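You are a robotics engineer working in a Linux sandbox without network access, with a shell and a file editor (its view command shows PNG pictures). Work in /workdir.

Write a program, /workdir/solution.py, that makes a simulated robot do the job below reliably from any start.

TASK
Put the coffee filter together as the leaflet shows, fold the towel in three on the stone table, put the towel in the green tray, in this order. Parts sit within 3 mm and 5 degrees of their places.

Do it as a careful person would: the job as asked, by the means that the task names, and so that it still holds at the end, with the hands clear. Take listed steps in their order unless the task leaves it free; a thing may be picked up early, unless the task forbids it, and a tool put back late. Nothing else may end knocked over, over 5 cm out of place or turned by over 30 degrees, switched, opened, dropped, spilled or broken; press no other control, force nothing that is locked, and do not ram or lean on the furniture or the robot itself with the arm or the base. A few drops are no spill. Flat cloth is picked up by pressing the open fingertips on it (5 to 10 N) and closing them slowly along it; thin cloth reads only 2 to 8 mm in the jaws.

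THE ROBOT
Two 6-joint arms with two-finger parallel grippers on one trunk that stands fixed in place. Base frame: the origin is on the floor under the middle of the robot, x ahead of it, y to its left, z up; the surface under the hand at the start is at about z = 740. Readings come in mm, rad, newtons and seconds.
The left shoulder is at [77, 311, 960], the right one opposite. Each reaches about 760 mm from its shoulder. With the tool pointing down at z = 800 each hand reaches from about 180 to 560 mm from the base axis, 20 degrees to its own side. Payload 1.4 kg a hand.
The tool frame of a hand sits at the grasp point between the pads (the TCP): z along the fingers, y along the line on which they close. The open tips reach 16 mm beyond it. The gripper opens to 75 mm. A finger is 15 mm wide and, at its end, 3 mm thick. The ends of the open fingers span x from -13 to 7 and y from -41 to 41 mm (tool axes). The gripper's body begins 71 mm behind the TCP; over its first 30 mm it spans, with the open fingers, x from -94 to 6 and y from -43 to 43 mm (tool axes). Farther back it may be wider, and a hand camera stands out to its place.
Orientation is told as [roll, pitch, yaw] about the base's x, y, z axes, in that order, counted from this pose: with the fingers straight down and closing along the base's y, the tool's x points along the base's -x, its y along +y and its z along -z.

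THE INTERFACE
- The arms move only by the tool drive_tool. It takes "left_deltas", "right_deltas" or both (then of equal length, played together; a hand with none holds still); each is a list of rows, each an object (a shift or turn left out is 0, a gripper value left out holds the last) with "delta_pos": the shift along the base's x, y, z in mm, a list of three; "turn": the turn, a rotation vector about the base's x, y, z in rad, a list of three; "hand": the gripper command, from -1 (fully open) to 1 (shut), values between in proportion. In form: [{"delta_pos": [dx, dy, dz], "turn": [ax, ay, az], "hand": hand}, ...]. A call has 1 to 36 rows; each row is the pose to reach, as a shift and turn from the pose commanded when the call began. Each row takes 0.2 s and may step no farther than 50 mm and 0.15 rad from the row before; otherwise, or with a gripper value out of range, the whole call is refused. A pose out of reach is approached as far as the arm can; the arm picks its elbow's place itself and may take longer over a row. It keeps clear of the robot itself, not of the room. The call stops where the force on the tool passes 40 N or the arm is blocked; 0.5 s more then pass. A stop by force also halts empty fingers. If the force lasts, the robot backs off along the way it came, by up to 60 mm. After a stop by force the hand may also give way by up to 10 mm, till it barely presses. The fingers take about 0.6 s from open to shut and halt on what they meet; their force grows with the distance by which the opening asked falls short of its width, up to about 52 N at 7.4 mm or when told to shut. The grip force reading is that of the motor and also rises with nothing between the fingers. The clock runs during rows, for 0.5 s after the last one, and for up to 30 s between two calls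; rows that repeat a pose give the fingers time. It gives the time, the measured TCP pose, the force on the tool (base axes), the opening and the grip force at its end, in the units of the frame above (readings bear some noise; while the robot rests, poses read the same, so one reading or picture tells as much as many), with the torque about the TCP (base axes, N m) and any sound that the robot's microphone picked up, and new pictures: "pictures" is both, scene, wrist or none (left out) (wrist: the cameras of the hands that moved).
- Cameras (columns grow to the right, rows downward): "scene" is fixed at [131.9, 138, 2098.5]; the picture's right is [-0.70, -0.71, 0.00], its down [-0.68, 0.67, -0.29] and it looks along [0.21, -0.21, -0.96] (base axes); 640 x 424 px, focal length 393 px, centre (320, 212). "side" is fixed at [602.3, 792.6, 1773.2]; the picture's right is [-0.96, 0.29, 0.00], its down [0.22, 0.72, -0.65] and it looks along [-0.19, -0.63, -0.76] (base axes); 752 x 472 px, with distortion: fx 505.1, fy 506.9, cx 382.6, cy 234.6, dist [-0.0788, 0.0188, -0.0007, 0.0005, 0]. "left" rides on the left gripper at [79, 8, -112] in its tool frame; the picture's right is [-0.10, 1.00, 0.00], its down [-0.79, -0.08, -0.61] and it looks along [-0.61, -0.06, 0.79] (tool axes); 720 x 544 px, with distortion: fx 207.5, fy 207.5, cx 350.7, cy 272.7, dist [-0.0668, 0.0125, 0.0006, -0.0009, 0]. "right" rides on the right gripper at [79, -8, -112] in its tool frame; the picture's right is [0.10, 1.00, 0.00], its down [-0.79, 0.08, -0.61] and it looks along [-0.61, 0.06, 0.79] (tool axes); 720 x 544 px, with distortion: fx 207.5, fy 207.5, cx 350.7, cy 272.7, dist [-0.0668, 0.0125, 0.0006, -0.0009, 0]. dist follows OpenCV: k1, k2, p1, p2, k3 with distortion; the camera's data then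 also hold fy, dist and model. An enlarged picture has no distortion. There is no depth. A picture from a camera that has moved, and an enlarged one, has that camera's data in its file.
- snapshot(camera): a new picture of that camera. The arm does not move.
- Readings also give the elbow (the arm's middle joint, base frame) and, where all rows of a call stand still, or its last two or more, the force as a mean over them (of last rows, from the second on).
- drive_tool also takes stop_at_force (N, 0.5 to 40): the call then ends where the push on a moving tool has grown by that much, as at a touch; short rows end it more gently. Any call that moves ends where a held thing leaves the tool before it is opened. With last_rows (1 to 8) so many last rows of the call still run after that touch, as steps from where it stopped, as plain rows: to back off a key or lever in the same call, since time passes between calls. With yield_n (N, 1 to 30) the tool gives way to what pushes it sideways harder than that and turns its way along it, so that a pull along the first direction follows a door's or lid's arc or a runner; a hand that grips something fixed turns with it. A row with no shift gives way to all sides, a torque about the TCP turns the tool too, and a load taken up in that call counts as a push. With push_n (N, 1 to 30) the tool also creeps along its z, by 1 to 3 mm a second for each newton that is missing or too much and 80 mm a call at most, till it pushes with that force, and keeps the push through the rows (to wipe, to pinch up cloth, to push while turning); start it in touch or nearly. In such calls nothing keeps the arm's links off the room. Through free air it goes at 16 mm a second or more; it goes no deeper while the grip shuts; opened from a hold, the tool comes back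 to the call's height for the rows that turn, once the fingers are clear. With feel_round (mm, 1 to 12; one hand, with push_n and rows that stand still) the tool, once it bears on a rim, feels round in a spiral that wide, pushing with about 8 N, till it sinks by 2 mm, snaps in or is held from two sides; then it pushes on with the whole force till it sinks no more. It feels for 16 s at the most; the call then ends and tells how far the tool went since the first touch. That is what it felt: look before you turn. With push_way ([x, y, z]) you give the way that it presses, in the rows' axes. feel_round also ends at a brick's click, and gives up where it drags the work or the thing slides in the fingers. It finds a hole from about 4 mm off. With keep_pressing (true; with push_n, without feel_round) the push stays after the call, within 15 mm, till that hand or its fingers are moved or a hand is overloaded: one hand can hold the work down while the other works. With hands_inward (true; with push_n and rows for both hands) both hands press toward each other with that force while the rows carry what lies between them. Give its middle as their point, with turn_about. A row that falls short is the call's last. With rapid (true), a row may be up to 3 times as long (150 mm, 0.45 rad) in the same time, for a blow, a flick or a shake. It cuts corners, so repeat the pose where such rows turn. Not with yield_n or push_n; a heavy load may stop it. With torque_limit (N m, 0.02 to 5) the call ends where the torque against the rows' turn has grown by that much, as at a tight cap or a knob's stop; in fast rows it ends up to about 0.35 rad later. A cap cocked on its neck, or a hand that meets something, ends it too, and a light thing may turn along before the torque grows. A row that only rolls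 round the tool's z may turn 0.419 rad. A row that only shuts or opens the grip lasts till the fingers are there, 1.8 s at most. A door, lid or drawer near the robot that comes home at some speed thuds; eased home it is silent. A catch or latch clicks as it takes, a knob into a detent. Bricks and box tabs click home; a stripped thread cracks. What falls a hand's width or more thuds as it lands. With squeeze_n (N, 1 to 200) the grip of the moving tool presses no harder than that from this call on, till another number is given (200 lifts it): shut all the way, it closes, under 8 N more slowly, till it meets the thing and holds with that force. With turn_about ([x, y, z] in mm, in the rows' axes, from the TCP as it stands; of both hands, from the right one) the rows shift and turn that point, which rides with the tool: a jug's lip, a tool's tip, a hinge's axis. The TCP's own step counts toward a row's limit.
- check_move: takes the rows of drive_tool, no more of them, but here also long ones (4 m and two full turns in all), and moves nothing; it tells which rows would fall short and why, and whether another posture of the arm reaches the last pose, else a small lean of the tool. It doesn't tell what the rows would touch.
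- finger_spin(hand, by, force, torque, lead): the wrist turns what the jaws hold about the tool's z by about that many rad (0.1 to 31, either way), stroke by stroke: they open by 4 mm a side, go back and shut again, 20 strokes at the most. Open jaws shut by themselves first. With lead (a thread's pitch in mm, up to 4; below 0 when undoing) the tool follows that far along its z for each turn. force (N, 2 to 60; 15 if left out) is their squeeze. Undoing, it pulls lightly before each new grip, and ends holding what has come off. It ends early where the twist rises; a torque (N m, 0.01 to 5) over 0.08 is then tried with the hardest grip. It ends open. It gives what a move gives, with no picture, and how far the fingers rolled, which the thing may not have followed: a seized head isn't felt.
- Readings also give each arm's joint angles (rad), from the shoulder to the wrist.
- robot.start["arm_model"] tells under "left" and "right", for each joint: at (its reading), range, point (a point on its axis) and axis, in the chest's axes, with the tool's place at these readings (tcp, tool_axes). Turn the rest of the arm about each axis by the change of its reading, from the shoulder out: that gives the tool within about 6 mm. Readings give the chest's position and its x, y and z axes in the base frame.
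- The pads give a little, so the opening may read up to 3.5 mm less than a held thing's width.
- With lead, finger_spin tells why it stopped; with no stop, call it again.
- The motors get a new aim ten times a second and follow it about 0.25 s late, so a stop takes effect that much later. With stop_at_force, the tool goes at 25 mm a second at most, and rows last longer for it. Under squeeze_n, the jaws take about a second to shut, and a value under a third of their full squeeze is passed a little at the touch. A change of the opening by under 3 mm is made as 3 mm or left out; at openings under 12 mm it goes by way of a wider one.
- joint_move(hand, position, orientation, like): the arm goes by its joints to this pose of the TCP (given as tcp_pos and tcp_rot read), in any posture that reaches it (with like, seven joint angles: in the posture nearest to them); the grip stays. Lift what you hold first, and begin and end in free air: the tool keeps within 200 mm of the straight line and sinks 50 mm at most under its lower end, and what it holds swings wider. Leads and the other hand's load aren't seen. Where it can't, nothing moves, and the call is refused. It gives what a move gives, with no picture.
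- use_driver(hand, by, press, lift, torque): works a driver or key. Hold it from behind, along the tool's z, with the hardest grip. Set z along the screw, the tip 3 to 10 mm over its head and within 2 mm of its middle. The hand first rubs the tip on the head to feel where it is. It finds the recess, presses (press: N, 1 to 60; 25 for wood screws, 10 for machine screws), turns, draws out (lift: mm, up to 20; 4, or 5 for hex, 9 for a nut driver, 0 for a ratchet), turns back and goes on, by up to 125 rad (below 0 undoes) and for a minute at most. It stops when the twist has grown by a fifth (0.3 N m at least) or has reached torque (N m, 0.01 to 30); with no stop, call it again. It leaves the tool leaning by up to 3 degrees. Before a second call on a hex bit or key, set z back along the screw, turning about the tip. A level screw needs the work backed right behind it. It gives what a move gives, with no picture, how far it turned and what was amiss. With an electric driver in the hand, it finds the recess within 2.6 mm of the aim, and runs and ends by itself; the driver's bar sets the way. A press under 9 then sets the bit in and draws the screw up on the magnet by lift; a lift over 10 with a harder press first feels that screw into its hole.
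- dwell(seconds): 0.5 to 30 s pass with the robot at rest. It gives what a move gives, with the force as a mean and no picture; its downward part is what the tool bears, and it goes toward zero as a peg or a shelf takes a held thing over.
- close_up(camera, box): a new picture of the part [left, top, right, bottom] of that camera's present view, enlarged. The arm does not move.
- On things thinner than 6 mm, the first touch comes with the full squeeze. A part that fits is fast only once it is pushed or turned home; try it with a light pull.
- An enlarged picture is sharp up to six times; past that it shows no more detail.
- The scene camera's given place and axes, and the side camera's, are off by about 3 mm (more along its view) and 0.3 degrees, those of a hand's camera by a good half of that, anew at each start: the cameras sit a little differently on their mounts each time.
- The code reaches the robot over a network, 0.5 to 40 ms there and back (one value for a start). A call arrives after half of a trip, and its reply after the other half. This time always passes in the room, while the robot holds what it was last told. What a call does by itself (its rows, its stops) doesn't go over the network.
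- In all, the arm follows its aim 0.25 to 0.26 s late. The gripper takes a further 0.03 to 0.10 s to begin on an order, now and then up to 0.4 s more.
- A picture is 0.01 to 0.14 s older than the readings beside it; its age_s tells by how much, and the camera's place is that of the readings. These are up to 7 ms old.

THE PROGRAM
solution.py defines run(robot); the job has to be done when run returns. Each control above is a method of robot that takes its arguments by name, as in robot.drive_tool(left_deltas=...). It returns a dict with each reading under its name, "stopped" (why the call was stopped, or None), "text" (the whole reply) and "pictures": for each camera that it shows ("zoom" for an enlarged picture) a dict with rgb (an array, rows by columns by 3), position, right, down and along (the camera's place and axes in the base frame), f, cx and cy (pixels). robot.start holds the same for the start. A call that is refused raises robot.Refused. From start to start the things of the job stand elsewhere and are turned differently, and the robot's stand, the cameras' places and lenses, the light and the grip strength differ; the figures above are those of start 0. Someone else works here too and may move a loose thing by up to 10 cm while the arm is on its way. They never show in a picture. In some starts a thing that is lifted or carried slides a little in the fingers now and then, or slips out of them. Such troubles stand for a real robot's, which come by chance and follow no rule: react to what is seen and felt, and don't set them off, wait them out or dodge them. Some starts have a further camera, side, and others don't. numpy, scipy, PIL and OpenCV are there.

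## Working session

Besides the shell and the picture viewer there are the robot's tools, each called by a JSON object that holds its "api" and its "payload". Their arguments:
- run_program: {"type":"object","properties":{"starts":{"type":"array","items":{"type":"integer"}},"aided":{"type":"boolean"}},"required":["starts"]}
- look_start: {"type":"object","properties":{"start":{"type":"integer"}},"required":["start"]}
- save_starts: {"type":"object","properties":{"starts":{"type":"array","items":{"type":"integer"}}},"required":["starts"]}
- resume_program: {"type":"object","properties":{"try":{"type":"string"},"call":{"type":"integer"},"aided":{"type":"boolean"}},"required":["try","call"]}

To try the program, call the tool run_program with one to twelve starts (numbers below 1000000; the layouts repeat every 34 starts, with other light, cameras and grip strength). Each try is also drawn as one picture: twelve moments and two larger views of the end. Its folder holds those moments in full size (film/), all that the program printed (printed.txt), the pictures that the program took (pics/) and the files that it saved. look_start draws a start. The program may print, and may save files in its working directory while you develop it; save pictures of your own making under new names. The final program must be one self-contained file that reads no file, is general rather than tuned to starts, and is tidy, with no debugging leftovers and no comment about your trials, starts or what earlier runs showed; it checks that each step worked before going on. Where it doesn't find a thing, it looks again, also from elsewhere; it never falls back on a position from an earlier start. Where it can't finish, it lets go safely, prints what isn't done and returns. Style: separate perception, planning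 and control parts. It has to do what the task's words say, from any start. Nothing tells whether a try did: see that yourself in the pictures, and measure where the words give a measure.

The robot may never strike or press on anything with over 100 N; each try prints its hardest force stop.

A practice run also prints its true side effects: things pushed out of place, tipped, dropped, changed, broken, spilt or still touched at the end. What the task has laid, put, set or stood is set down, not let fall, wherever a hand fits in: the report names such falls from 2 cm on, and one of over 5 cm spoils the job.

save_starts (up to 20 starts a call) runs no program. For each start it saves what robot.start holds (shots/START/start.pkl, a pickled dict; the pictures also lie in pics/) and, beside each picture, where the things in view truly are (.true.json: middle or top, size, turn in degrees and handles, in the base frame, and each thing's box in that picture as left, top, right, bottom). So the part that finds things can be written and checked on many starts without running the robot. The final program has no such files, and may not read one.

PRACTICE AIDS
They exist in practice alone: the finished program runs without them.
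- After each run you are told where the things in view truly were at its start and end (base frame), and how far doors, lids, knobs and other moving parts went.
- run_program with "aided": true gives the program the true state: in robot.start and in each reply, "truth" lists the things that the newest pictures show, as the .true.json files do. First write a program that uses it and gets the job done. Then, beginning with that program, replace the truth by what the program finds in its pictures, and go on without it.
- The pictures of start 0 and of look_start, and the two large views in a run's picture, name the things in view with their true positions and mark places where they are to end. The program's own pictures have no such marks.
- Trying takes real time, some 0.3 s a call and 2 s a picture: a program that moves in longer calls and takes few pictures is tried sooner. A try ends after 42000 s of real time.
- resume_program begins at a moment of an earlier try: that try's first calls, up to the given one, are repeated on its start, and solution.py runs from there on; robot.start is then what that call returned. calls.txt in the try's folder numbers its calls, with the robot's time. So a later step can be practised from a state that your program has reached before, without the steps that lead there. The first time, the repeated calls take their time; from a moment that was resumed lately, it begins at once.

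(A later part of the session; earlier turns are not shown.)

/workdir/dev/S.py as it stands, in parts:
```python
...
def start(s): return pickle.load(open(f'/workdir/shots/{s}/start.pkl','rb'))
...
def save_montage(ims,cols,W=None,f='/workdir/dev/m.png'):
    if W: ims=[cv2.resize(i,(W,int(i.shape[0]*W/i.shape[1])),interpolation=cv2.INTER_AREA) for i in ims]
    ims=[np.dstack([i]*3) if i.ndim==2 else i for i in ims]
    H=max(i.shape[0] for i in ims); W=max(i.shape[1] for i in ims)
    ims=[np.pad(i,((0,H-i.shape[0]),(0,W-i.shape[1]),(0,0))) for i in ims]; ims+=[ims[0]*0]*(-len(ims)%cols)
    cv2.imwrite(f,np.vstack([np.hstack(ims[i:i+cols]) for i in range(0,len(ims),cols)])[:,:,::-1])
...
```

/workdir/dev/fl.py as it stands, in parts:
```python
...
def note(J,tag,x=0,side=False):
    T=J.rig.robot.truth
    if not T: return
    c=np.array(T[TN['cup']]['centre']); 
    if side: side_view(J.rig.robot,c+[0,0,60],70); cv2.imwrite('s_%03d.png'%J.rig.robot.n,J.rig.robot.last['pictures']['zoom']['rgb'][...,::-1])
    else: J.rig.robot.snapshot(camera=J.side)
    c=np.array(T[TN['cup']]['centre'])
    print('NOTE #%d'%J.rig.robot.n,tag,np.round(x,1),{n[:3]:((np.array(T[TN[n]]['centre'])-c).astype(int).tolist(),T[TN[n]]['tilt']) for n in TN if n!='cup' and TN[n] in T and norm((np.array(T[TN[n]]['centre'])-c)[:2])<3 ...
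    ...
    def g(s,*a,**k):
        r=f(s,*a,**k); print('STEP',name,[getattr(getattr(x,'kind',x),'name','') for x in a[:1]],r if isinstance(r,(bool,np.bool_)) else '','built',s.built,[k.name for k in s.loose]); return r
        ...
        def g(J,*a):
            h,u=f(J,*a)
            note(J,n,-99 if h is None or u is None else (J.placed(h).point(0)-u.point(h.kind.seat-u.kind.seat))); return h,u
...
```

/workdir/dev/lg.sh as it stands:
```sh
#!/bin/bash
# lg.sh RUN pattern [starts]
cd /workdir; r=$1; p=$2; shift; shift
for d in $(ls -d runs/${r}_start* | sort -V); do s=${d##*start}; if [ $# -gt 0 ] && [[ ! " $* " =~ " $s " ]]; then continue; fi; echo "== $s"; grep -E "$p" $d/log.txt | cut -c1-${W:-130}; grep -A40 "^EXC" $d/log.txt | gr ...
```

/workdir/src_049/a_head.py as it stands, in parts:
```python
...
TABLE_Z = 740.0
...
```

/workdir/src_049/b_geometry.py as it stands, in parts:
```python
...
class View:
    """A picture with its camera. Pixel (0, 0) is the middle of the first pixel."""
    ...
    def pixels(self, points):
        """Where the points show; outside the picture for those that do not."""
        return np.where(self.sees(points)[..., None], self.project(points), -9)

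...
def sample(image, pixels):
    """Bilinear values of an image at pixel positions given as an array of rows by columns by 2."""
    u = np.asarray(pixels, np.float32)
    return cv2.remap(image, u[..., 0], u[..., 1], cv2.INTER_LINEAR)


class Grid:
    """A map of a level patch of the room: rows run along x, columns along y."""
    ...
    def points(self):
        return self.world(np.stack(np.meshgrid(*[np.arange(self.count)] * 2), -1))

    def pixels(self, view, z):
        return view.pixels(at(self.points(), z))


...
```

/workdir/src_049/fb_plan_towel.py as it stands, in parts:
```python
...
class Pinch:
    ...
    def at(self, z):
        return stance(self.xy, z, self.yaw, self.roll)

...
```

```bash
cd /workdir; cat src/m_towel_job.py src/fc_plan_tray.py src/k_cloth.py src/n_run.py
```

```text
# ======================================================================== the job: the towel

class TowelJob:
    """Open the towel, fold it in three and lay it in the tray.

    The towel is opened by going from hold to hold. Hung from one hand, its lowest point is a corner;
    laid from two corners, it shows the others; laid from the corners of a short edge, it lies flat.
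    """

    PATIENCE = 4500.0

    def __init__(self, bench):
        self.bench, self.rig = bench, bench.rig
        self.hands = ClothHands(bench)
        self.planner = TowelPlanner(bench.room, self.rig)
        self.span, self.ages = NARROW, dict.fromkeys(SIDES, 0)
        self.by_hem, self.folded, self.refusals = False, False, 0
        self.errand, self.tray_steps, self.deeper = None, 0, 0.0

    def run(self):
        troubles = 0
        while self.rig.time < self.PATIENCE:
            self.hands.open_empty()
            held = self.hands.holding()
            try:
                if (self.from_table, self.from_one_hand, self.from_both_hands)[len(held)]():
                    return
            except Failure:
                self.put_down()
                troubles += 1
                if troubles > 12:
                    raise
        self.put_down()
        raise Failure("the towel does not come to lie right")

    # ---- looking

    def off_limits(self, xy):
        room = self.bench.room
        return (room.table.distance(xy) > 40) | (room.board.distance(xy) < 4)

    def look(self, camera, middle, half):
        """The cloth round a place, in an enlarged picture."""
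        view = self.rig.close_up(camera, at(middle + half * heading(np.arange(16) * np.pi / 8), TABLE_Z))
        arms = [arm for side, arm in self.rig.arms.items() if side != camera]
        return Cloth(view, middle, half, self.bench.table_colours[camera], self.off_limits,
                     lambda xy: behind_arms(arms, view.position, xy))

    def overviews(self):
        """Pictures of the table: from the scene camera with the hands parked, then from each hand."""
        self.bench.park()
        view = self.rig.picture("scene")
        if self.bench.find_again(view) and not self.errand:
            self.planner = TowelPlanner(self.bench.room, self.rig)
        self.planner.room = self.bench.room
        yield "scene", view
        for side in SIDES:
            self.go(self.planner.lookouts(side, self.planner.lane.point(-THIRD, 0)), 45.0, best_tilt=0.35)
            yield side, self.rig.picture(side)
            self.bench.park([side])

    def survey(self):
        """The whole towel, wherever it lies."""
        for camera, view in self.overviews():
            place = find_towel(view, self.bench.table.middle, self.bench.table_colours[camera], self.off_limits)
            cloth = place and self.look(camera, place[0], max(place[1], 110) + 65)
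            if cloth and cloth.tips:
                if camera == "scene" and not cloth.is_whole():
                    side = min(SIDES, key=lambda side: norm(self.hands.tip(side)[:2] - cloth.middle))
                    self.go(self.planner.asides(side), best_tilt=0.35)
                    cloth = self.look(camera, cloth.middle, 260.0)
                    self.bench.park()
                return cloth
        raise Failure("the towel is not to be seen")

    def accepts(self, flaw):
        """Whether a flaw of so many mm will do. Each refusal makes the next verdict a little milder."""
        good = flaw < 14 + 6 * self.refusals
        self.refusals += not good
        return good

    def is_neat(self, cloth):
        """Whether the folded towel will do. A fresh fold must leave a margin for its way into the tray."""
        flaw = cloth.fold_flaw()
        return flaw < 32 and (self.tray_steps > 0 or self.accepts(flaw - 6))

    # ---- handling

    def go(self, choices, step=40.0, **options):
        """Follow the first of these ways that is clear."""
        self.hands.carry(self.planner.first_fit(choices, step), step, **options)

    def take(self, pinches):
        """Pinch, trying a hand that misses once more; lets go of all if one stays empty."""
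        held = self.hands.pinch(pinches)
        missed = {side: pinch.deeper() for side, pinch in pinches.items() if side not in held}
        if missed:
            self.hands.let_go(missed)
            held += self.hands.pinch(missed)
        for side, pinch in pinches.items():
            self.ages[side] = 0
            if side not in held:
                self.planner.missed.append(pinch.edge.point)
        if len(held) < len(pinches):
            self.hands.let_go(pinches)
        self.span, self.by_hem = NARROW, False
        return len(held) == len(pinches)

    def both_hold(self):
        return len(self.hands.holding()) == 2

    def put_down(self):
        """Lower what the hands still hold to the table and let go."""
        sides = self.hands.holding()
        if sides:
            middle = np.mean([self.hands.tip(side)[:2] for side in sides], axis=0)
            ways = ({side: [self.hands.stance(side) * [1, 1, 0, 1, 1]
                            + stance(share * (self.planner.lane.point(-130, 0) - middle), TABLE_Z + height, 0)]
                     for side in sides} for height in (25, 70, 140) for share in (1.0, 0.6, 0.3, 0.0))
            way = next((way for way in ways if self.planner.fits(way, 40.0)), None)
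            if way:
                self.hands.carry(way)
            self.hands.let_go(sides)

    def lift(self):
        """Lift the towel with both hands till it hangs; tells whether both still hold it."""
        stances = {side: self.hands.stance(side) for side in SIDES}
        self.go(self.planner.gathers(stances, TABLE_Z + hang_depth(self.span) + 25, max(self.span - 20, NARROW)))
        return self.both_hold()

    def stretch(self, step, most):
        """Draw the hanging towel taut; tells whether both hands still hold it."""
        planner, hands = self.planner, self.hands
        along, aside = planner.lane.local(hands.tip("left") / 2 + hands.tip("right") / 2)
        for span in np.arange(self.span, most, step):
            way = planner.abreast([(along, aside, TABLE_Z + hang_depth(self.span) + 25, span)])
            if not self.both_hold() or not planner.fits(way):
                break
            hands.carry(way)
            if hands.tension() > 3.2:
                break
        self.span = max(hands.span() - 5, NARROW)
        return self.both_hold()

    def lay(self):
        spans = np.arange(self.span - 18 * (self.span > SHORT_SPAN), NARROW - 1, -50)[:3]
        self.go(itertools.chain(*map(self.planner.lays, spans)))
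        self.ages = {side: 0 if self.span > TOWEL_LENGTH + 10 else age + 1 for side, age in self.ages.items()}
        return self.both_hold()

    def turn_back(self):
        """Turn the end that hangs from the hands back on to the towel and let go."""
        lane, hands = self.planner.lane, self.hands
        end = -THIRD - Pinch.INSET - 12
        hands.carry({side: [stance(lane.point(along, lane.local(hands.tip(side))[1]), TABLE_Z + height, lane.angle)
                            for along, height in ((end - 65, 85), (end - 35, 42), (end, 12))] for side in SIDES}, 30.0)
        hands.smooth_out()

    def fold(self):
        """Lay the towel away from the robot and, if its near edge lies well, fold it; tells whether it has."""
        planner, hands = self.planner, self.hands
        self.go(planner.forward_lays(self.span), best_tilt=0.5)
        hem = self.both_hold() and planner.hem(self.look("scene", planner.lane.point(-130, 0), 240.0), -1)
        if hem and self.accepts(hem.flaw):
            hands.carry(planner.zigzag(hem, self.span), (40.0, 25.0, 25.0, 25.0, 20.0), best_tilt=0.5)
            self.folded, self.tray_steps, self.deeper = self.both_hold(), 0, 0.0
            hands.smooth_out()
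        return self.folded

    # ---- the next step, by how the towel is held

    def from_table(self):
        """Go on with the towel as it lies; tells whether the job is done."""
        cloth, planner = self.survey(), self.planner
        in_tray = planner.room.tray.distance(cloth.points).max() < 4
        self.folded = self.folded and self.is_neat(cloth) and (in_tray or self.tray_steps < 7)
        if self.folded and not in_tray:
            return self.into_tray(cloth)
        if self.errand and not lies_at(planner.room.tray, self.errand.home, 15):
            if not self.slide_tray(self.errand.home):
                raise Failure("the hand has no room to slide the tray back")
            return False
        if self.folded:
            return True
        if self.errand:
            self.errand, self.planner = None, TowelPlanner(self.bench.room, self.rig)
        hem = planner.hem(cloth, 1)
        pinches = planner.side_pinches(hem.corners, hem.frame.angle) if hem else {}
        if len(pinches) == 2:
            if self.take(pinches):
                self.span, self.by_hem = max(self.hands.span() - 4, NARROW), self.accepts(hem.flaw)
        elif self.take(pinches or dict([planner.first_pinch(cloth)])) and pinches:
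            self.go([planner.hem_pull(*pinches.popitem())], 20.0)
            self.hands.let_go(self.hands.holding())
        return False

    def from_one_hand(self):
        """Let the towel hang, lay its lower end out and take that with the other hand."""
        planner, hands = self.planner, self.hands
        side, = hands.holding()
        other = OTHER[side]
        self.bench.park([other])
        first, last = planner.tail_line(side)
        hands.carry({side: [hands.raised(side, TABLE_Z + 160)] + planner.through(side, [(first, CORNER_HANG_Z)])[side]})
        if not hands.holding([side]):
            return
        self.rig.stand({other: [0.0]})
        view = self.rig.close_up(other, around(hands.tip(side) - [0, 0, 300], 190))
        length = float(np.clip(hang_length(view, hands.tip(side), self.bench.table_colours[other]) - 20, 200, 430))
        keep = length > 340
        hands.carry(planner.through(side, [(first, TABLE_Z + length + 25),
                                           (first + 0.3 * (last - first), TABLE_Z + length - 35),
                                           (last, TABLE_Z + max(length - 235, 30))] + [(last, TABLE_Z + 30)] * (not keep)))
        if not keep:
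            hands.let_go([side])
            self.bench.park([side])
        spot = first + 0.25 * (last - first)
        self.go(planner.lookouts(other, spot), 45.0, openings={other: FULL_OPENING}, best_tilt=0.35)
        cloth = self.look(other, spot, 180.0)
        pinch = cloth.tips and planner.pinch_at(other, cloth.tip(unit(first - last)), hands.stance(side) if keep else None)
        if pinch:
            self.take({other: pinch})
            self.span = length - 60 if keep else NARROW
        elif keep:
            self.bench.park([other])
            hands.carry(planner.through(side, [(last, TABLE_Z + 30)]))
            hands.let_go([side])

    def from_both_hands(self):
        """Fold the towel if it hangs by a whole hem. Otherwise lay it out, for a better hold."""
        by_hem, self.by_hem = self.by_hem, False
        if not self.lift() or not (self.stretch(14.0, TOWEL_WIDTH) if by_hem else self.stretch(24.0, 460.0)):
            return
        if by_hem and (self.fold() or not self.both_hold() or not self.lift()):
            return
        if self.lay():
            cloth = self.look("scene", self.planner.lane.point(-90, 0), 260.0)
            if self.span < SHORT_SPAN and self.planner.hem(cloth, 1):
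                self.turn_back()
            elif self.span < SHORT_SPAN and not by_hem and cloth.breadth_toward(self.planner.lane.along) > 240:
                self.by_hem = True
            else:
                self.change_hold(cloth)

    def change_hold(self, cloth):
        """Let go with one hand and take a corner that lies free with it."""
        planner, hands = self.planner, self.hands
        self.go(planner.leans({side: hands.stance(side) for side in SIDES}))
        side, pinch = (planner.next_pinch(cloth, {side: hands.stance(side) for side in SIDES}, self.ages)
                       or (max(SIDES, key=self.ages.get), None))
        hands.let_go([side])
        corner = pinch and self.look(side, pinch.edge.point, 170.0).corner_near(pinch.edge.point)
        pinch = corner and planner.pinch_at(side, corner, hands.stance(OTHER[side]))
        if pinch:
            self.take({side: pinch})

    def slide_tray(self, goal):
        """Slide the tray to a place; tells whether there is a way to it."""
        way = self.errand.way(self.planner, goal)
        if way:
            self.hands.slide(way)
            self.bench.slabs["tray"] = np.r_[goal.middle, goal.angle]
        return way is not None

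    def into_tray(self, cloth):
        """Bring the tray up behind the folded towel or, once it is there, draw the towel in."""
        planner, hands = self.planner, self.hands
        tray, packet = planner.room.tray, planner.packet(cloth)
        self.errand, self.tray_steps = self.errand or TrayErrand(tray, packet), self.tray_steps + 1
        dock = self.errand.dock(packet, planner.room)
        if not lies_at(tray, dock, 22) and tray.distance(packet.middle) > 0:
            self.folded = planner.room.tray_space(dock.outline()).min() > 0 and self.slide_tray(dock)
            return
        pinches, ways = planner.draw_in(packet, planner.grip_inset(cloth, packet) + self.deeper)
        if len(pinches) < 2:
            self.folded = False
        elif self.take(pinches):
            hands.carry({side: way[:1] for side, way in ways.items()}, 12.0)
            if hands.hold_layers() or self.deeper > 20:
                hands.carry({side: way[1:] for side, way in ways.items()}, 20.0)
            else:
                hands.carry({side: [at_height(way[0], TABLE_Z + 14)] for side, way in ways.items()}, 12.0)
                self.deeper += 12
            hands.smooth_out(TRAY_FLOOR_Z + 2)


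# ======================================================================== planning: the tray

class TrayErrand:
    """The tray's trip round the far right corner of the folded towel to just beyond it, and home again.

    Only there do both hands reach it. The right hand slides it by its left rim, which comes to face the towel.
    """

    GAP = 28.0

    def __init__(self, tray, packet):
        self.home = Rect(tray.middle, packet.angle - np.pi / 2 + wrap(tray.angle - packet.angle + np.pi / 2, np.pi),
                         *TRAY_SIZE)
        self.pivot = packet.point(-packet.length / 2, -packet.width / 2)

    def dock(self, packet, room):
        """The tray's place beyond the towel, nearer to it or shifted to the right as far as the room asks."""
        docks = [Rect(packet.point(-aside, -(packet.width + TRAY_SIZE[1]) / 2 - gap), packet.angle, *TRAY_SIZE)
                 for aside in range(0, 81, 10) for gap in (self.GAP, self.GAP - 8)]
        return max(docks, key=lambda dock: min(room.tray_space(dock.outline()).min(), 18))

    def courses(self, tray, goal):
        """Series of places that lead the tray to a goal; they differ in how far back it is kept while it turns.

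        A place is told by the tray's angle and by where the towel's corner lies in the tray's frame.
        """
        mean, beside = self.home.angle + np.pi / 4, TRAY_SIZE[1] / 2 + self.GAP
        start = Rect(tray.middle, mean + wrap(tray.angle - mean, np.pi), *TRAY_SIZE)
        first, last = ((place.angle, *place.local(self.pivot)) for place in (start, goal))
        across, sense = max(first, last), 1 if last > first else -1
        turns = [[(mean, along, beside)] for along in (0, 30, -30, 60, -60, 90)]
        turns += [[(mean, half, beside), (across[0], full, across[2])][::sense]
                  for half, full in ((30, 0), (90, 90), (130, 130))]
        for stops in turns if abs(goal.angle - start.angle) > 0.6 else [[]]:
            legs = [np.linspace(a, b, 5)[1:] for a, b in zip([first] + stops, stops + [last])]
            yield [Rect(Rect(self.pivot, angle, 0, 0).point(-along, -aside), angle, *TRAY_SIZE)
                   for angle, along, aside in np.concatenate([[first]] + legs)]

    def way(self, planner, goal):
        """The stances of the hand that slides the tray to a goal with the least tilt, or None."""
        room, choices = planner.room, []
        for course in self.courses(room.tray, goal):
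            space = room.tray_space(np.array([place.outline() for place in course[2:-1]])).min()
            for grip in (0, -40, -80, 40, -120) if space > 0 else ():
                way = [stance(place.point(grip, TRAY_SIZE[1] / 2 - 1.5), TRAY_FLOOR_Z + 6, place.angle) for place in course]
                route = Route(room, planner.arms, {"right": way}, np.inf)
                if route.lack <= 0:
                    choices.append((abs(route.tilts["right"]).max() + abs(grip) / 300 - min(space, 45) / 100, way))
        for _, way in sorted(choices, key=by_worth):
            if planner.fits({"right": [at_height(way[0], TRAVEL_Z)] + way}, 60.0):
                return way
        return None


def lies_at(place, goal, tolerance):
    """Whether a rectangle stands within so many mm of another all round."""
    return goal.distance(place.corners()).max() < tolerance


# ======================================================================== control: cloth

class ClothHands:
    """Pinching and carrying cloth."""

    WIDE = 45.0

    def __init__(self, bench):
        self.bench, self.rig, self.arms = bench, bench.rig, bench.rig.arms

    def tip(self, side):
        position, axes = self.arms[side].pose
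        return position + axes @ FINGERTIP

    def stance(self, side):
        roll, _, yaw = angles_of(self.arms[side].aim[1])
        return stance(self.tip(side), self.tip(side)[2], yaw, roll)

    def raised(self, side, z):
        """The hand's stance, at this height if that is higher."""
        return at_height(self.stance(side), max(self.tip(side)[2], z))

    def span(self):
        return norm(self.tip("left") - self.tip("right"))

    def tension(self):
        """The pull between the hands, as the swing joints feel it, which have the least friction."""
        swings = {side: left_of(heading(arm.kinematics.bearing(self.tip(side)))) for side, arm in self.arms.items()}
        shares = np.array([swings[side] @ unit(self.tip(OTHER[side]) - self.tip(side))[:2] for side in SIDES])
        return shares @ [swings[side] @ self.arms[side].force[:2] for side in SIDES] / (shares @ shares)

    def holding(self, sides=SIDES):
        return [side for side in sides if 0.25 < self.arms[side].opening < 28]

    def hold_layers(self):
        """Whether both hands hold more than one layer."""
        return min(arm.opening for arm in self.arms.values()) > 2.15

    def carry(self, ways, step=40.0, openings=None, best_tilt=0.1, **options):
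        """Follow the ways, also after the cloth has slipped; tells whether the hands got to the ends."""
        route = Route(self.bench.room, self.arms, ways, step, best_tilt)
        if route.lack > Route.MARGIN:
            raise Failure("there is no clear way for the hands")
        paths = route.paths(openings)
        for _ in range(4):
            if self.rig.play(paths, **options):
                return True
            if self.rig.stopped or not self.rig.cut_short:
                break
            gaps = sum(np.linalg.norm([p for p, _, _ in path] - self.arms[side].pose[0], axis=1)
                       for side, path in paths.items())
            paths = {side: path[int(gaps.argmin()):] for side, path in paths.items()}
        return False

    def press(self, widths, shifts, squeeze):
        """Press the fingertips down while the fingers go through these openings."""
        for _ in range(4):
            self.rig.stand(widths, shifts, push_n=7.0, push_way=[0, 0, -1], squeeze_n=squeeze)
            if not self.rig.cut_short:
                break
            widths, shifts = {side: [0.0, 0.0] for side in widths}, None

    def close(self, pinches):
        """Close the fingers slowly along the cloth, and harder where it has not yet folded up between them."""
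        self.rig.settle({side: self.arms[side].aim for side in pinches}, 2.0, 1)
        shares = np.r_[np.zeros(8), np.linspace(0, 1, 8)]
        self.press({side: pinch.width * (1 - shares) for side, pinch in pinches.items()},
                   {side: np.outer(np.r_[shares[1:], 1], at(pinch.sweep, 0)) for side, pinch in pinches.items()}, 15.0)
        stiff = [side for side, pinch in pinches.items() if self.arms[side].opening > 8 or pinch.edge.layers > 1]
        if stiff:
            self.press({side: [0.0] * 2 for side in stiff}, None, 32.0)

    def pinch(self, pinches):
        """Make the pinches; gives the hands that then hold cloth."""
        if not self.carry({side: pinch.way() for side, pinch in pinches.items()}, (45.0, 40.0, 14.0),
                          {side: pinch.width for side, pinch in pinches.items()}):
            self.rig.stand({side: [self.WIDE] for side in pinches})
            return []
        self.close(pinches)
        return self.holding(pinches)

    def open_empty(self):
        """Open the hands that are shut on nothing, or on too little to be felt."""
        sides = [side for side in SIDES if self.arms[side].opening <= 0.25]
        if sides:
            self.rig.stand({side: [self.WIDE] * 2 for side in sides})

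    def smooth_out(self, floor=TABLE_Z):
        """Loosen both grips and wipe outward over the edges, as far as there is room, so that the cloth unrolls."""
        apart, ways = unit((self.tip("left") - self.tip("right"))[:2]), {}
        for side, arm in self.arms.items():
            here = self.stance(side)
            points = here[:2] + np.outer(np.arange(12, 58), arm.sign * apart)
            reach = np.argmax(np.r_[self.bench.room.finger_space(points), -1] < 0)
            ways[side] = [stance(here[:2] + arm.sign * min(out, reach) * apart, floor + height, *here[3:])
                          for out, height in ((4, 8), (38, 8), (45, 30))]
        self.rig.stand({side: [max(arm.opening + 8, 14.0)] * 2 for side, arm in self.arms.items()})
        self.carry(ways, 12.0)
        self.let_go(SIDES, 22.0)

    def slide(self, way):
        """Take the tray by its rim with the right hand, slide it along a way and let go."""
        arm, width = self.arms["right"], 20.0
        self.carry({"right": [at_height(way[0], z) for z in (TRAVEL_Z, TRAY_RIM_Z + 12)]}, (45.0, 35.0), {"right": width})
        self.rig.settle({"right": arm.aim}, 1.5, 2)
        try:
            if self.carry({"right": way[:1]}, 10.0, stop_at_force=14.0):
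                self.rig.stand({"right": [0.0] * 2}, squeeze_n=35.0)
                self.carry({"right": [at_height(place, place[2] + 2) for place in way]}, 25.0)
        finally:
            self.let_go(["right"], width)

    def let_go(self, sides, width=WIDE):
        """Open the fingers so far, draw them up and open them wide."""
        self.rig.stand({side: [width] * 2 for side in sides})
        ways = {side: [self.raised(side, z) for z in (self.tip(side)[2] + 25, TRAVEL_Z)] for side in sides}
        self.rig.play(Route(self.bench.room, self.arms, ways, (15.0, 45.0)).paths())
        if width < self.WIDE:
            self.rig.stand({side: [self.WIDE] * 2 for side in sides})


# ======================================================================== the whole job

def run(robot):
    bench = Bench(Rig(robot))
    to_do = ["put the coffee filter together", "fold the towel and put it in the tray"]
    try:
        bench.calibrate()
        coffee_filter = FilterJob(bench)
        coffee_filter.run()
        to_do.pop(0)
        TowelJob(bench).run()
        to_do = ["keep the coffee filter together"]
        coffee_filter.confirm()
        to_do = []
    except Failure as failure:
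        print(f"Not done: {'; '.join(to_do)}. Reason: {failure}.")
    try:
        bench.park()
    except Failure as failure:
        print(f"The hands could not be drawn back: {failure}.")
```

```bash
cd /workdir; cat src/e_towel.py; ls runs/049_start143 | grep -v "^p_\|^k_" | head -80 | tr '\n' ' '; cat dev/pick.py; cat dev/S.py
```

```text
# ======================================================================== perception: the towel

STRIPE_INSET, FIRST_LINES = 21.5, (52.0, 57.5)


def towel_pattern(a, b, first):
    """The towel's redness a mm in from a long edge and b mm in from a short one, given the first cross line."""
    lines = np.maximum(soft((4 - abs(wrap(a - 20, 40))) / 4), soft((4 - abs(wrap(b - first, 40))) / 4) * (b > 30))
    stripe = soft((7.5 - abs(b - STRIPE_INSET)) / 4)
    return np.maximum(0.52 * lines, stripe) * soft(a / 4) * soft(b / 4)


def redness(view, points, table=None):
    """How red the picture is at a map of points 1.5 mm apart, with broad red faces such as wood left out."""
    colours = Colours(view, table, 1.0)
    red = sample((colours.red + 0.4 * colours.blue) * soft((colours.relative[..., 0] - 0.25) / 0.15),
                 view.pixels(points))
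    wood = cv2.dilate(cv2.morphologyEx((red > 0.14).astype(np.uint8), cv2.MORPH_OPEN, disc(15)), disc(4))
    return np.where(wood, 0, red).astype(np.float32)


def towel_mask(red, hidden=False):
    """The patch of a redness map that the towel's lines cover; hidden parts may join its pieces."""
    lines = cv2.morphologyEx((red > 0.3).astype(np.uint8), cv2.MORPH_OPEN, np.ones((2, 2), np.uint8))
    closed = cv2.morphologyEx(np.pad(lines, 25), cv2.MORPH_CLOSE, disc(19))[25:-25, 25:-25] > 0
    pieces = [blob & closed for blob in blobs(closed | hidden)] + [closed & False]
    return ndimage.binary_fill_holes(max(pieces, key=lambda piece: red[piece].sum()))


def find_towel(view, middle, table, ignore):
    """The middle and the radius of the towel in a picture that may blur its lines, or None."""
    points = Grid(middle, 520, 1.5).points()
    points = points[towel_mask(1.8 * redness(view, at(points, TABLE_Z + 2), table) * ~ignore(points))]
    if len(points) < 1500:
        return None
    middle, radius = cv2.minEnclosingCircle(points.astype(np.float32))
    return np.array(middle), radius


def hang_length(view, tip, table):
    """How far the towel hangs below the fingertips, in a picture from the side."""
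    aside, drop = np.meshgrid(np.arange(-120, 121, 1.5), np.arange(0, 500, 1.5))
    points = at(tip[:2] + aside[..., None] * left_of(unit((tip - view.position)[:2])), tip[2] - drop)
    return float(drop[towel_mask(redness(view, points, table))].max(initial=0))


def steps_from(mask, cell):
    """For each cell of a mask, the length in cells of the way to it from one of them."""
    steps, reached = np.zeros(mask.shape), np.zeros(mask.shape, np.uint8)
    reached[cell] = 1
    kernels = [cv2.getStructuringElement(shape, (3, 3)) for shape in (cv2.MORPH_CROSS, cv2.MORPH_RECT)]
    for count in itertools.count(1):
        grown = cv2.dilate(reached, kernels[count % 2]) & mask
        if np.array_equal(grown, reached):
            return steps
        steps[grown > reached], reached = count, grown


class Edge:
    """A place on the towel's outline, with the way out of the cloth there.

    breadth tells how blunt the outline is. At the end of a stripe, corner tells how well the pattern fits
    that of a flat corner, body is the way from the short edge into the cloth, and cover is how far the table
    beyond it is hidden.
    """

    def __init__(self, point, outward, breadth=55.0, corner=0.0, body=None, layers=1):
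        self.point, self.outward, self.breadth, self.layers = np.array(point, float), unit(outward), breadth, layers
        self.corner, self.body, self.cover = corner, body, 0.0

    @property
    def flat(self):
        return self.corner > 0.66


class Stripe:
    """A visible piece of a dark stripe: its middle line, its ends on the outline, and the hidden lengths beyond it.

    An end next to something that hides the table counts only if it looks like a corner, and of a short stripe
    only the freer one does.
    """

    def __init__(self, line, ends):
        self.line, self.middle = line, line.mean(axis=0)
        self.direction = np.linalg.svd(line - self.middle, full_matrices=False)[2][0]
        along = np.sort((line - self.middle) @ self.direction)
        self.span, self.length, self.gap = along[[0, -1]], float(np.ptp(along)), float(np.diff(along).max())
        self.bend = float(np.percentile(abs((line - self.middle) @ left_of(self.direction)), 90))
        self.corners = [end for end in ends if end.corner > 0.8 or not end.cover]
        self.ends = [end for end in self.corners if self.length > 215 or end.cover == min(e.cover for e in ends)]
        self.hidden = [max(end.cover, 75) for end in ends if end not in self.ends]

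    def is_whole(self):
        """Whether it runs straight across the towel, as far as it can be seen."""
        return (self.ends and len(self.ends + self.hidden) == 2 and self.bend < 16
                and max(215 - sum(self.hidden), 70) < self.length < TOWEL_WIDTH + 20)


def joined(stripes):
    """The stripes that two pieces make up, as where an arm hides the middle."""
    for a, b in itertools.combinations(stripes, 2):
        apart = unit(a.middle - b.middle)
        ends = [end for stripe, way in ((a, apart), (b, -apart)) for end in stripe.corners if end.outward @ way > 0.95]
        if len(ends) == 2:
            yield Stripe(np.r_[a.line, b.line], ends)


class Hem:
    """A short edge that lies straight: a frame in its middle that points out of the cloth, and its visible corners.

    flaw is how much of its length is missing, as where a corner is turned over.
    """

    def __init__(self, stripe, cloth):
        outward = left_of(stripe.direction) * np.sign(left_of(stripe.direction) @ (stripe.middle - cloth.middle))
        frame = Rect(stripe.middle + STRIPE_INSET * outward, angle_of(outward), 0, 0)
        along, across = frame.local(cloth.points).T
        self.overhang, self.corners, sides, self.flaw = float(along.max()), {}, [], 0.0
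        for end in stripe.ends:
            sign = np.sign(end.outward @ frame.across)
            sides.append(sign * np.max(sign * across[abs(along + 72) < 30], initial=0))
            self.flaw += max(sign * (sides[-1] - frame.local(end.point)[1]) - 4, 0) + 10 * (not end.flat)
            self.corners[SIDES[int(sign < 0)]] = Edge(end.point, sign * frame.across, 55.0, end.corner, -outward)
        if len(sides) == 1:
            sides.append(sides[0] - np.sign(sides[0]) * TOWEL_WIDTH)
        self.flaw += max(TOWEL_WIDTH - 12 - np.ptp(sides), 0)
        self.frame = Rect(frame.point(0, np.mean(sides)), frame.angle, 0, np.ptp(sides))


class Cloth:
    """The towel as a picture shows it, mapped onto the table.

    ignore and hidden tell for points on the table where the towel cannot lie, and where it cannot be seen.
    """

    def __init__(self, view, middle, half, table, ignore, hidden):
        self.grid = Grid(middle, half, 1.5)
        points = self.grid.points()
        self.red = redness(view, at(points, TABLE_Z + 2), table) * ~ignore(points)
        self.hidden = hidden(points) | ~view.sees(at(points, TABLE_Z), 3)
        self.mask = towel_mask(self.red, self.hidden)
        self.points, self.area = points[self.mask], self.mask.sum() * self.grid.step ** 2
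        self.stripes, self.corners, self.tips, self.hems = [], [], [], []
        if self.area > 3000:
            self.middle = self.points.mean(axis=0)
            self.stripes = [self.stripe_along(line) for line in self.dark_lines()]
            self.corners = [end for stripe in self.stripes for end in stripe.corners if end.flat or end.breadth < 60]
            self.stripes = list(joined(self.stripes)) + self.stripes
            self.hems = [Hem(stripe, self) for stripe in self.stripes if stripe.is_whole()]
            self.tips = self.outline_tips()

    def is_whole(self):
        """Whether all of the outline is in view."""
        unseen = np.pad(self.hidden[1:-1, 1:-1], 1, constant_values=True)
        return not (cv2.dilate(self.mask.astype(np.uint8), disc(6)) & unseen).any()

    def fold_flaw(self):
        """By how many mm the outline and the upper stripe miss those of the towel folded in three."""
        box, flaws = self.box(), [np.inf]
        for stripe in self.stripes:
            ends = abs(box.local(stripe.middle + np.outer(stripe.span, stripe.direction)))
            misses = np.linalg.norm(ends - [box.length / 2 - 6, box.width / 2 - STRIPE_INSET], axis=1)
            flaws.append(max(misses.max() - 6, (stripe.gap - 20) / 3, (box.length - stripe.length) / 2 - 12))
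        return max(box.length - TOWEL_WIDTH - 6, 2 * (TOWEL_WIDTH - 5 - box.length), abs(box.width - THIRD) - 2,
                   box.width - self.area / box.length - 10, min(flaws))

    def breadth_toward(self, direction):
        """How broad the towel's end is that points this way."""
        along = self.points @ direction
        return np.ptp(self.points[along > along.max() - 60] @ left_of(direction)) if self.tips else 0.0

    def box(self):
        """The smallest rectangle round the towel."""
        middle, size, angle = cv2.minAreaRect(self.points.astype(np.float32))
        return Rect(middle, np.radians(angle) + np.pi / 2 * (size[1] > size[0]), max(size), min(size))

    def values(self, image, xy):
        xy = np.asarray(xy, float)
        return sample(image.astype(np.float32), self.grid.cells(xy.reshape(-1, xy.shape[-2], 2))).reshape(xy.shape[:-1])

    def dark_lines(self):
        """The middle line of each visible piece of the dark stripes."""
        dark = cv2.morphologyEx((self.mask & (self.red > 0.76)).astype(np.uint8), cv2.MORPH_OPEN, disc(1))
        for piece in blobs(dark):
            window = ndimage.find_objects(piece.astype(int))[0]
            mask, xy = piece[window].astype(np.uint8), self.grid.points()[window]
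            if mask.sum() * self.grid.step ** 2 < 220:
                break
            steps = steps_from(mask, tuple(np.argwhere(mask)[0]))
            steps = steps_from(mask, np.unravel_index(steps.argmax(), steps.shape)) // 4
            line = np.array([xy[(steps == k) & (mask > 0)].mean(axis=0) for k in range(int(steps.max()) + 1)])
            if len(line) >= 6:
                yield line[2:-2]
            else:
                middle = xy[mask > 0].mean(axis=0)
                yield middle + np.outer([-1, 1], np.linalg.svd(xy[mask > 0] - middle, full_matrices=False)[2][0])

    def stripe_along(self, line):
        points, ends = [line], []
        for path in (line, line[::-1]):
            outward = unit(path[0] - path[min(8, len(path) - 1)])
            ray = path[0] + np.outer(np.arange(160), outward)
            dark, rim = np.argmax(self.values(self.red, ray) < 0.55), np.argmin(self.values(self.mask, ray) > 0.5)
            points.append(ray[[dark]])
            if rim - dark < (75 if len(line) > 25 else 25):
                ends.append(self.corner_at(ray[dark if rim - dark < 8 else rim - 2], outward))
                if self.values(self.hidden, ray[:rim + 20]).any():
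                    ends[-1].cover = self.values(self.hidden, ray[dark:]).sum()
        return Stripe(np.concatenate(points), ends)

    def near(self, point):
        """The cloth round a point, and how broad it is there."""
        points = self.points[np.linalg.norm(self.points - point, axis=1) < 45]
        return points, len(points) * self.grid.step ** 2 / 45

    def pattern_fit(self, point, outward, size):
        """How well a square of this size fits a corner's pattern, with the stripe ending at the point.

        Also gives the side of the stripe on which the cloth then lies.
        """
        a, b = (v.ravel() for v in np.meshgrid(np.arange(3.0, size, 2.5), np.r_[3:11:2.5, 33:size:2.5]))
        patterns = np.array([unit(red - red.mean()) for red in (towel_pattern(a, b, first) for first in FIRST_LINES)])
        poses = list(itertools.product((1, -1), np.arange(-0.2, 0.21, 3.5 / size), (-4, -2, 0, 2, 4), (-2, 0, 2)))
        hand, turn, inward, aside = np.array(poses, float).T[..., None]
        out = heading(angle_of(outward) + turn)
        xy = point - out * (a + inward)[..., None] + left_of(out) * (hand * (b - STRIPE_INSET + aside))[..., None]
        red = np.minimum(self.values(self.red, xy), 0.6)
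        red -= red.mean(axis=1, keepdims=True)
        scores = (red @ patterns.T).max(axis=1) / (np.linalg.norm(red, axis=1) + 0.2)
        return float(scores.max()), left_of(outward) * hand[scores.argmax(), 0]

    def corner_at(self, point, outward):
        return Edge(point, outward, max(self.near(point)[1], 40), *self.pattern_fit(point, outward, 68))

    def uncovered(self, corner):
        """How far the pattern runs on from a corner unbroken by another layer, from 0 to 1."""
        return self.pattern_fit(corner.point, corner.outward, 130)[0]

    def corner_near(self, point):
        """The corner that was seen at this point before, or None."""
        corners = [end for stripe in self.stripes for end in stripe.corners
                   if norm(end.point - point) < (70 if end in self.corners else 35)]
        return max(corners, key=lambda edge: edge.corner - norm(edge.point - point) / 200, default=None)

    def tip(self, direction):
        """The place that stands out farthest this way: a flat corner if one lies there."""
        point = self.points[np.argmax(self.points @ direction)]
        corners = [edge for edge in self.corners if edge.flat and norm(edge.point - point) < 42]
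        if corners:
            return max(corners, key=lambda edge: edge.corner)
        points, breadth = self.near(point)
        return Edge(point, point - points.mean(axis=0), breadth)

    def outline_tips(self):
        """The places that stand out farthest, all round, as far as they are in plain view."""
        tips = []
        for tip in map(self.tip, heading(np.arange(16) * np.pi / 8)):
            in_view = tip.flat or not self.values(self.hidden, tip.point + 15 * heading(np.arange(8) * np.pi / 4)).any()
            if in_view and all(norm(tip.point - other.point) > 35 for other in tips):
                tips.append(tip)
        return tips
cal.pkl calls.txt ck_cal.pkl ck_f_1206.pkl ck_f_1222.pkl ck_f_1242.pkl ck_f_592.pkl ck_f_608.pkl ck_f_628.pkl ck_f_867.pkl ck_f_883.pkl ck_f_903.pkl ck_filter.pkl film film.png hang_1031.pkl hang_1125.pkl hang_1266.pkl hang_1279.pkl hang_1293.pkl hang_1439.pkl hang_1466.pkl hang_1578.pkl hang_1683.pkl hang_250.pkl hang_311.pkl hang_325.pkl hang_414.pkl hang_489.pkl hang_651.pkl hang_665.pkl hang_679.pkl hang_738.pkl hang_807.pkl hang_926.pkl hang_940.pkl log.txt look_1007.pkl look_1019.pkl look_1036.pkl look_1048.pkl look_1053.pkl look_1072.pkl look_1077.pkl look_1091.pkl look_1103.pkl look_1118.pkl look_1130.pkl look_1144.pkl look_1149.pkl look_1164.pkl look_1176.pkl look_1196.pkl look_1209.pkl look_1225.pkl look_1245.pkl look_1259.pkl look_1273.pkl look_1286.pkl look_1298.pkl look_1311.pkl look_1316.pkl look_1331.pkl look_1343.pkl look_1357.pkl look_1361.pkl look_1373.pkl look_1387.pkl look_1401.pkl look_1417.pkl look_1432.pkl look_1444.pkl look_1458.pkl look_1471.pkl look_1482.pkl look_1488.pkl look_1504.pkl look_1509.pkl look_1529.pkl look_1534.pkl import sys,cv2,numpy as np,glob
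run,cols,W=sys.argv[1],int(sys.argv[2]),int(sys.argv[3]); ims=[]
for a in sys.argv[4:]:
    s,ns=a.split(':')
    for f in (sorted(glob.glob(f'/workdir/runs/{run}_start{s}/top_*.png')) if ns=='*' else [f'/workdir/runs/{run}_start{s}/top_%03d.png'%int(n) for n in ns.split(',')]): ims.append(cv2.resize(cv2.imread(f),(W,W),interpolation=cv2.INTER_AREA))
ims+=[ims[0]*0]*(-len(ims)%cols); cv2.imwrite('/workdir/dev/m.png',np.vstack([np.hstack(ims[i:i+cols]) for i in range(0,len(ims),cols)]))
# loads the current src modules into one namespace:  from S import *
import glob as _g, json, os, pickle, sys, time, glob
for _f in sorted(_g.glob('/workdir/src/*.py')): exec(compile(open(_f).read(),_f,'exec'),globals())
np.set_printoptions(precision=2,suppress=True,linewidth=170)
def truth(s):
    th={}
    for f in glob.glob(f'/workdir/shots/{s%34}/pics/*.true.json'):
        for t in json.load(open(f))['things']: th[t['name']]=t
    return th
def start(s): return pickle.load(open(f'/workdir/shots/{s}/start.pkl','rb'))
def loadv(f):
    f=f[:-4] if f.endswith('.png') else f
    j=f+'.json' if os.path.exists(f+'.json') else os.path.join(os.path.dirname(f),'000_'+f.split('_')[-1]+'.json')
    c=json.load(open(j)); c['rgb']=cv2.imread(f+'.png')[:,:,::-1].copy(); return View(c)
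def save_montage(ims,cols,W=None,f='/workdir/dev/m.png'):
    if W: ims=[cv2.resize(i,(W,int(i.shape[0]*W/i.shape[1])),interpolation=cv2.INTER_AREA) for i in ims]
    ims=[np.dstack([i]*3) if i.ndim==2 else i for i in ims]
    H=max(i.shape[0] for i in ims); W=max(i.shape[1] for i in ims)
    ims=[np.pad(i,((0,H-i.shape[0]),(0,W-i.shape[1]),(0,0))) for i in ims]; ims+=[ims[0]*0]*(-len(ims)%cols)
    cv2.imwrite(f,np.vstack([np.hstack(ims[i:i+cols]) for i in range(0,len(ims),cols)])[:,:,::-1])
sys.modules['<run_path>']=sys.modules[__name__]
def scatter(x,y,c,title='',W=480):
    im=np.full((W,W,3),255,np.uint8); x,y=np.asarray(x,float),np.asarray(y,float)
    if not len(x): return im
    lo=np.array([x.min(),y.min()]); hi=np.array([x.max(),y.max()])+1e-6; P=lambda a,b:(int(35+(a-lo[0])/(hi[0]-lo[0])*(W-45)),int(W-25-(b-lo[1])/(hi[1]-lo[1])*(W-50)))
    for k in (0,1):
        st=10**np.floor(np.log10(hi[k]-lo[k])); st=st/5 if (hi[k]-lo[k])/st<2 else st/2 if (hi[k]-lo[k])/st<5 else st
        for t in np.arange(np.ceil(lo[k]/st)*st,hi[k],st):
            a,b=(P(t,lo[1]),P(t,hi[1])) if k==0 else (P(lo[0],t),P(hi[0],t)); cv2.line(im,a,b,(220,220,220)); cv2.putText(im,'%g'%round(t,4),(a[0]-12,W-8) if k==0 else (0,a[1]+4),0,.4,(0,0,0))
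    for a,b,k in zip(x,y,np.broadcast_to(c,x.shape)): cv2.circle(im,P(a,b),2,[(0,0,255),(255,0,0),(0,160,0),(0,0,0)][int(k)],-1)
    cv2.putText(im,title,(40,15),0,.5,(0,0,0)); return im
def loadp(f):
    class U(pickle.Unpickler):
        def find_class(s,m,n):
            return globals()[n] if n in globals() and not m.startswith('numpy') else super().find_class(m,n)
    return U(open(f,'rb')).load()
def cloth_of(f):
    v,t,slabs,to,origin,count,col,lane,tag,hid=loadp(f); hid=np.unpackbits(hid)[:count*count].reshape(count,count)>0
    sl={n:Rect(p[:2],p[2],*SLABS[n][0]) for n,p in slabs.items()}; tb=table_frame(sl['tray'],sl['board'])
    c=Cloth(v,origin+count*.75,count*.75,col,lambda xy:(tb.distance(xy)>40)|(sl['board'].distance(xy)<4),lambda xy:cv2.dilate(cv2.resize(hid.astype(np.uint8),xy.shape[:2]),disc(int(os.environ.get('DIL',0))))>0)
    c.lane,c.C,c.tag,c.view=lane,np.array(t['own_corners'])+to,tag,v; return c
```

```bash
cd /workdir/dev; python3 pick.py 049 3 500 143:611,631,645,886,906,1245; W=260 ./lg.sh 049 'PACKET|LIFTED|DRAWN|DONE|EXC|TROUBLE' 143 | cut -c1-220 | tail -12
```

```text
PACKET #886 t1324 flaw 13 true [7 6 2 8] hems 285 271 284 x 142 out 164 at [ -2 181] z 13
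LIFTED [4.0, 6.3]
DRAWN inset 31 [3.8, 6.1] True
PACKET #906 t1355 flaw 71 true [ 2  8  4 10] hems 270 266 270 x 53 out -2 at [-33  45] z 32
PACKET #1209 t1912 flaw 22 true [18 36  7 18] hems 228 275 292 x 147 out 320 at [-16 259] z 11
PACKET #1225 t1938 flaw 22 true [18 36  7 18] hems 228 275 292 x 147 out 173 at [ 10 189] z 11
LIFTED [4.4, 4.0]
DRAWN inset 37 [4.4, 4.0] True
PACKET #1245 t1969 flaw inf true [14 17  9  1] hems 251 281 241 x 52 out -4 at [-44  44] z 15
EXC Traceback (most recent call last):
    spy=Spy(robot); _job(spy); print('DONE t%d towel %d'%(spy.t,spy.t-DEV.get('t0',0)))
run>run>run>run>dev_g>    if J.rig.robot.t>DEV.get('limit',1e9)+60: raise SystemError('time')>SystemError: time>
```

View /workdir/dev/m.png

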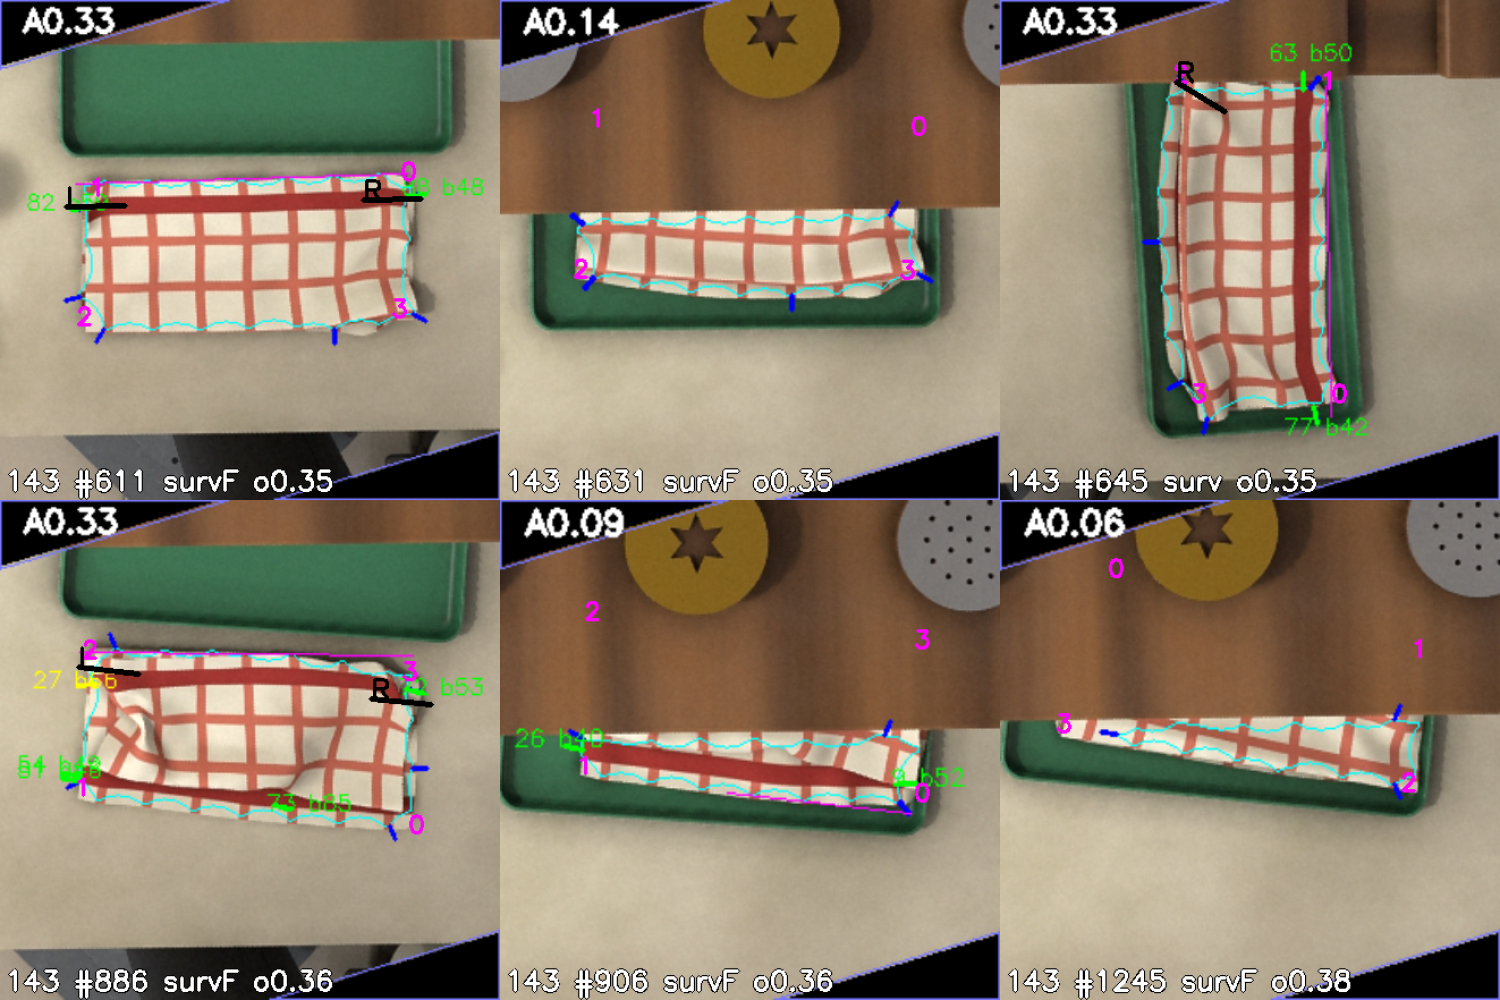

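```bash
cd /workdir/dev; cat > t63.py <<'EOF'
from S import *
ims=[]
for s in range(34):
    v=View(start(s)['pictures']['scene']); g=Grid((480,0),420,3.0); p=at(g.points(),TABLE_Z)
    im=np.dstack([sample(v.rgb[...,k].astype(np.float32),v.pixels(p)) for k in range(3)]); im=np.clip(im*1.3,0,255).astype(np.uint8).copy()
    cv2.putText(im,str(s),(4,22),0,.8,(255,255,0),2); ims.append(im)
save_montage(ims,7,220)
EOF
python3 t63.py; cat ../src/d_room.py | sed -n 1,75p; grep -n "def lookouts" -A16 ../src/fb_plan_towel.py
```

```text
# ======================================================================== perception: the room

def soft(x):
    """0 below -0.5, 1 above 0.5 and a ramp between."""
    return np.clip(x + 0.5, 0, 1)


def disc(radius):
    return cv2.getStructuringElement(cv2.MORPH_ELLIPSE, (2 * int(radius) + 1,) * 2)


def mean_under(image, mask):
    """For each pixel, the mean of an image under a mask centred on it."""
    return cv2.filter2D(image, -1, (mask / mask.sum()).astype(np.float32), borderType=cv2.BORDER_CONSTANT)


def blobs(mask):
    """The connected parts of a mask, the largest first."""
    count, labels, stats, _ = cv2.connectedComponentsWithStats(mask.astype(np.uint8))
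    return [labels == i for i in sorted(range(1, count), key=lambda i: -stats[i, cv2.CC_STAT_AREA])[:12]]


def table_colour(view):
    """The colour of the bare table in a picture: that of the brighter half of the work area."""
    grid = Grid((430, -100), 260, 12)
    pixels = grid.pixels(view, TABLE_Z)
    colours = sample(cv2.GaussianBlur(view.rgb, (0, 0), 1.5), pixels)[pixels[..., 0] >= 0].astype(float) + 1
    if len(colours) < 20:
        colours = view.rgb[::8, ::8].reshape(-1, 3).astype(float) + 1
    return np.median(colours[colours[:, 1] >= np.median(colours[:, 1])], axis=0)


class Colours:
    """What each pixel looks like, judged against the table's colour."""

    def __init__(self, view, table=None, blur=0.8):
        table = table_colour(view) if table is None else table
        self.relative = cv2.GaussianBlur(view.rgb.astype(np.float32), (0, 0), blur) / table.astype(np.float32)
        log = np.log(self.relative + 0.03)
        self.red, self.blue, self.light = log[..., 0] - log[..., 1], log[..., 2] - log[..., 1], log[..., 1]
        self.table = (soft((0.10 - abs(self.red)) / 0.08) * soft((0.13 - abs(self.blue)) / 0.08)
                      * soft((self.light + 0.8) / 0.3))
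        self.tray = soft((-self.red - 0.25) / 0.4)
        self.board = soft((self.red - 0.12) / 0.16) * soft((-self.light - 0.15) / 0.3)


SLABS = {"tray": (TRAY_SIZE, TRAY_RIM_Z, 25.0), "board": (BOARD_SIZE, BOARD_Z, 8.0)}


def slab_outline(name, place, eye):
    """Points on the straight edges that bound the tray or the board as seen from eye.

    Gives them in the slab's own frame, with the edges' outward normals.
    """
    (length, width), top, corner = SLABS[name]
    eye = Rect(place[:2], place[2], length, width).local(eye)
    points, normals = [], []
    for normal, reach, span in (((1, 0), length, width), ((-1, 0), length, width),
                                ((0, 1), width, length), ((0, -1), width, length)):
        normal = np.array(normal, float)
        z = TABLE_Z + 0.5 if eye @ normal > reach / 2 else top - 0.5
        for s in np.arange(corner - span / 2, span / 2 - corner, 8.0):
            points.append(at(normal * reach / 2 + left_of(normal) * s, z))
            normals.append(at(normal, 0))
    return np.array(points), np.array(normals)


def placed(points, place):
    return points @ rotation([0, 0, place[2]]).T + at(place, 0)


def match_outline(view, colours, name, place, search):
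    """Where a slab's edges show near their expected places: own points, pixels, pixel normals."""
211:    def lookouts(self, side, xy):
212-        """Places from which a free hand sees the table round a point."""
213-        arm = self.arms[side]
214-        for aside, back in ((40, 0), (80, 20), (120, 50), (160, 90), (200, 130)):
215-            spot = xy + arm.sign * aside * self.lane.across - back * heading(arm.kinematics.bearing(xy))
216-            yield self.through(side, [(spot, TRAVEL_Z)])
217-
218-    def asides(self, side):
219-        """Places over the robot's stand where a hand is swung outward, farther out of the scene camera's view."""
220-        arm = self.arms[side]
221-        return (self.through(side, [(arm.kinematics.base + 135 * heading(arm.sign * swing), TABLE_Z + 280)])
222-                for swing in (1.4, 1.1, 0.8, 0.25))
223-
224-    def tail_line(self, side):
225-        """Where one hand can let the towel hang, and where to it then draws it, away from the other hand."""
226-        arm, lines = self.arms[side], []
227-        for along, aside, angle in itertools.product(range(-160, 41, 40), range(-150, 61, 30), np.arange(1.4, 3, 0.25)):
```

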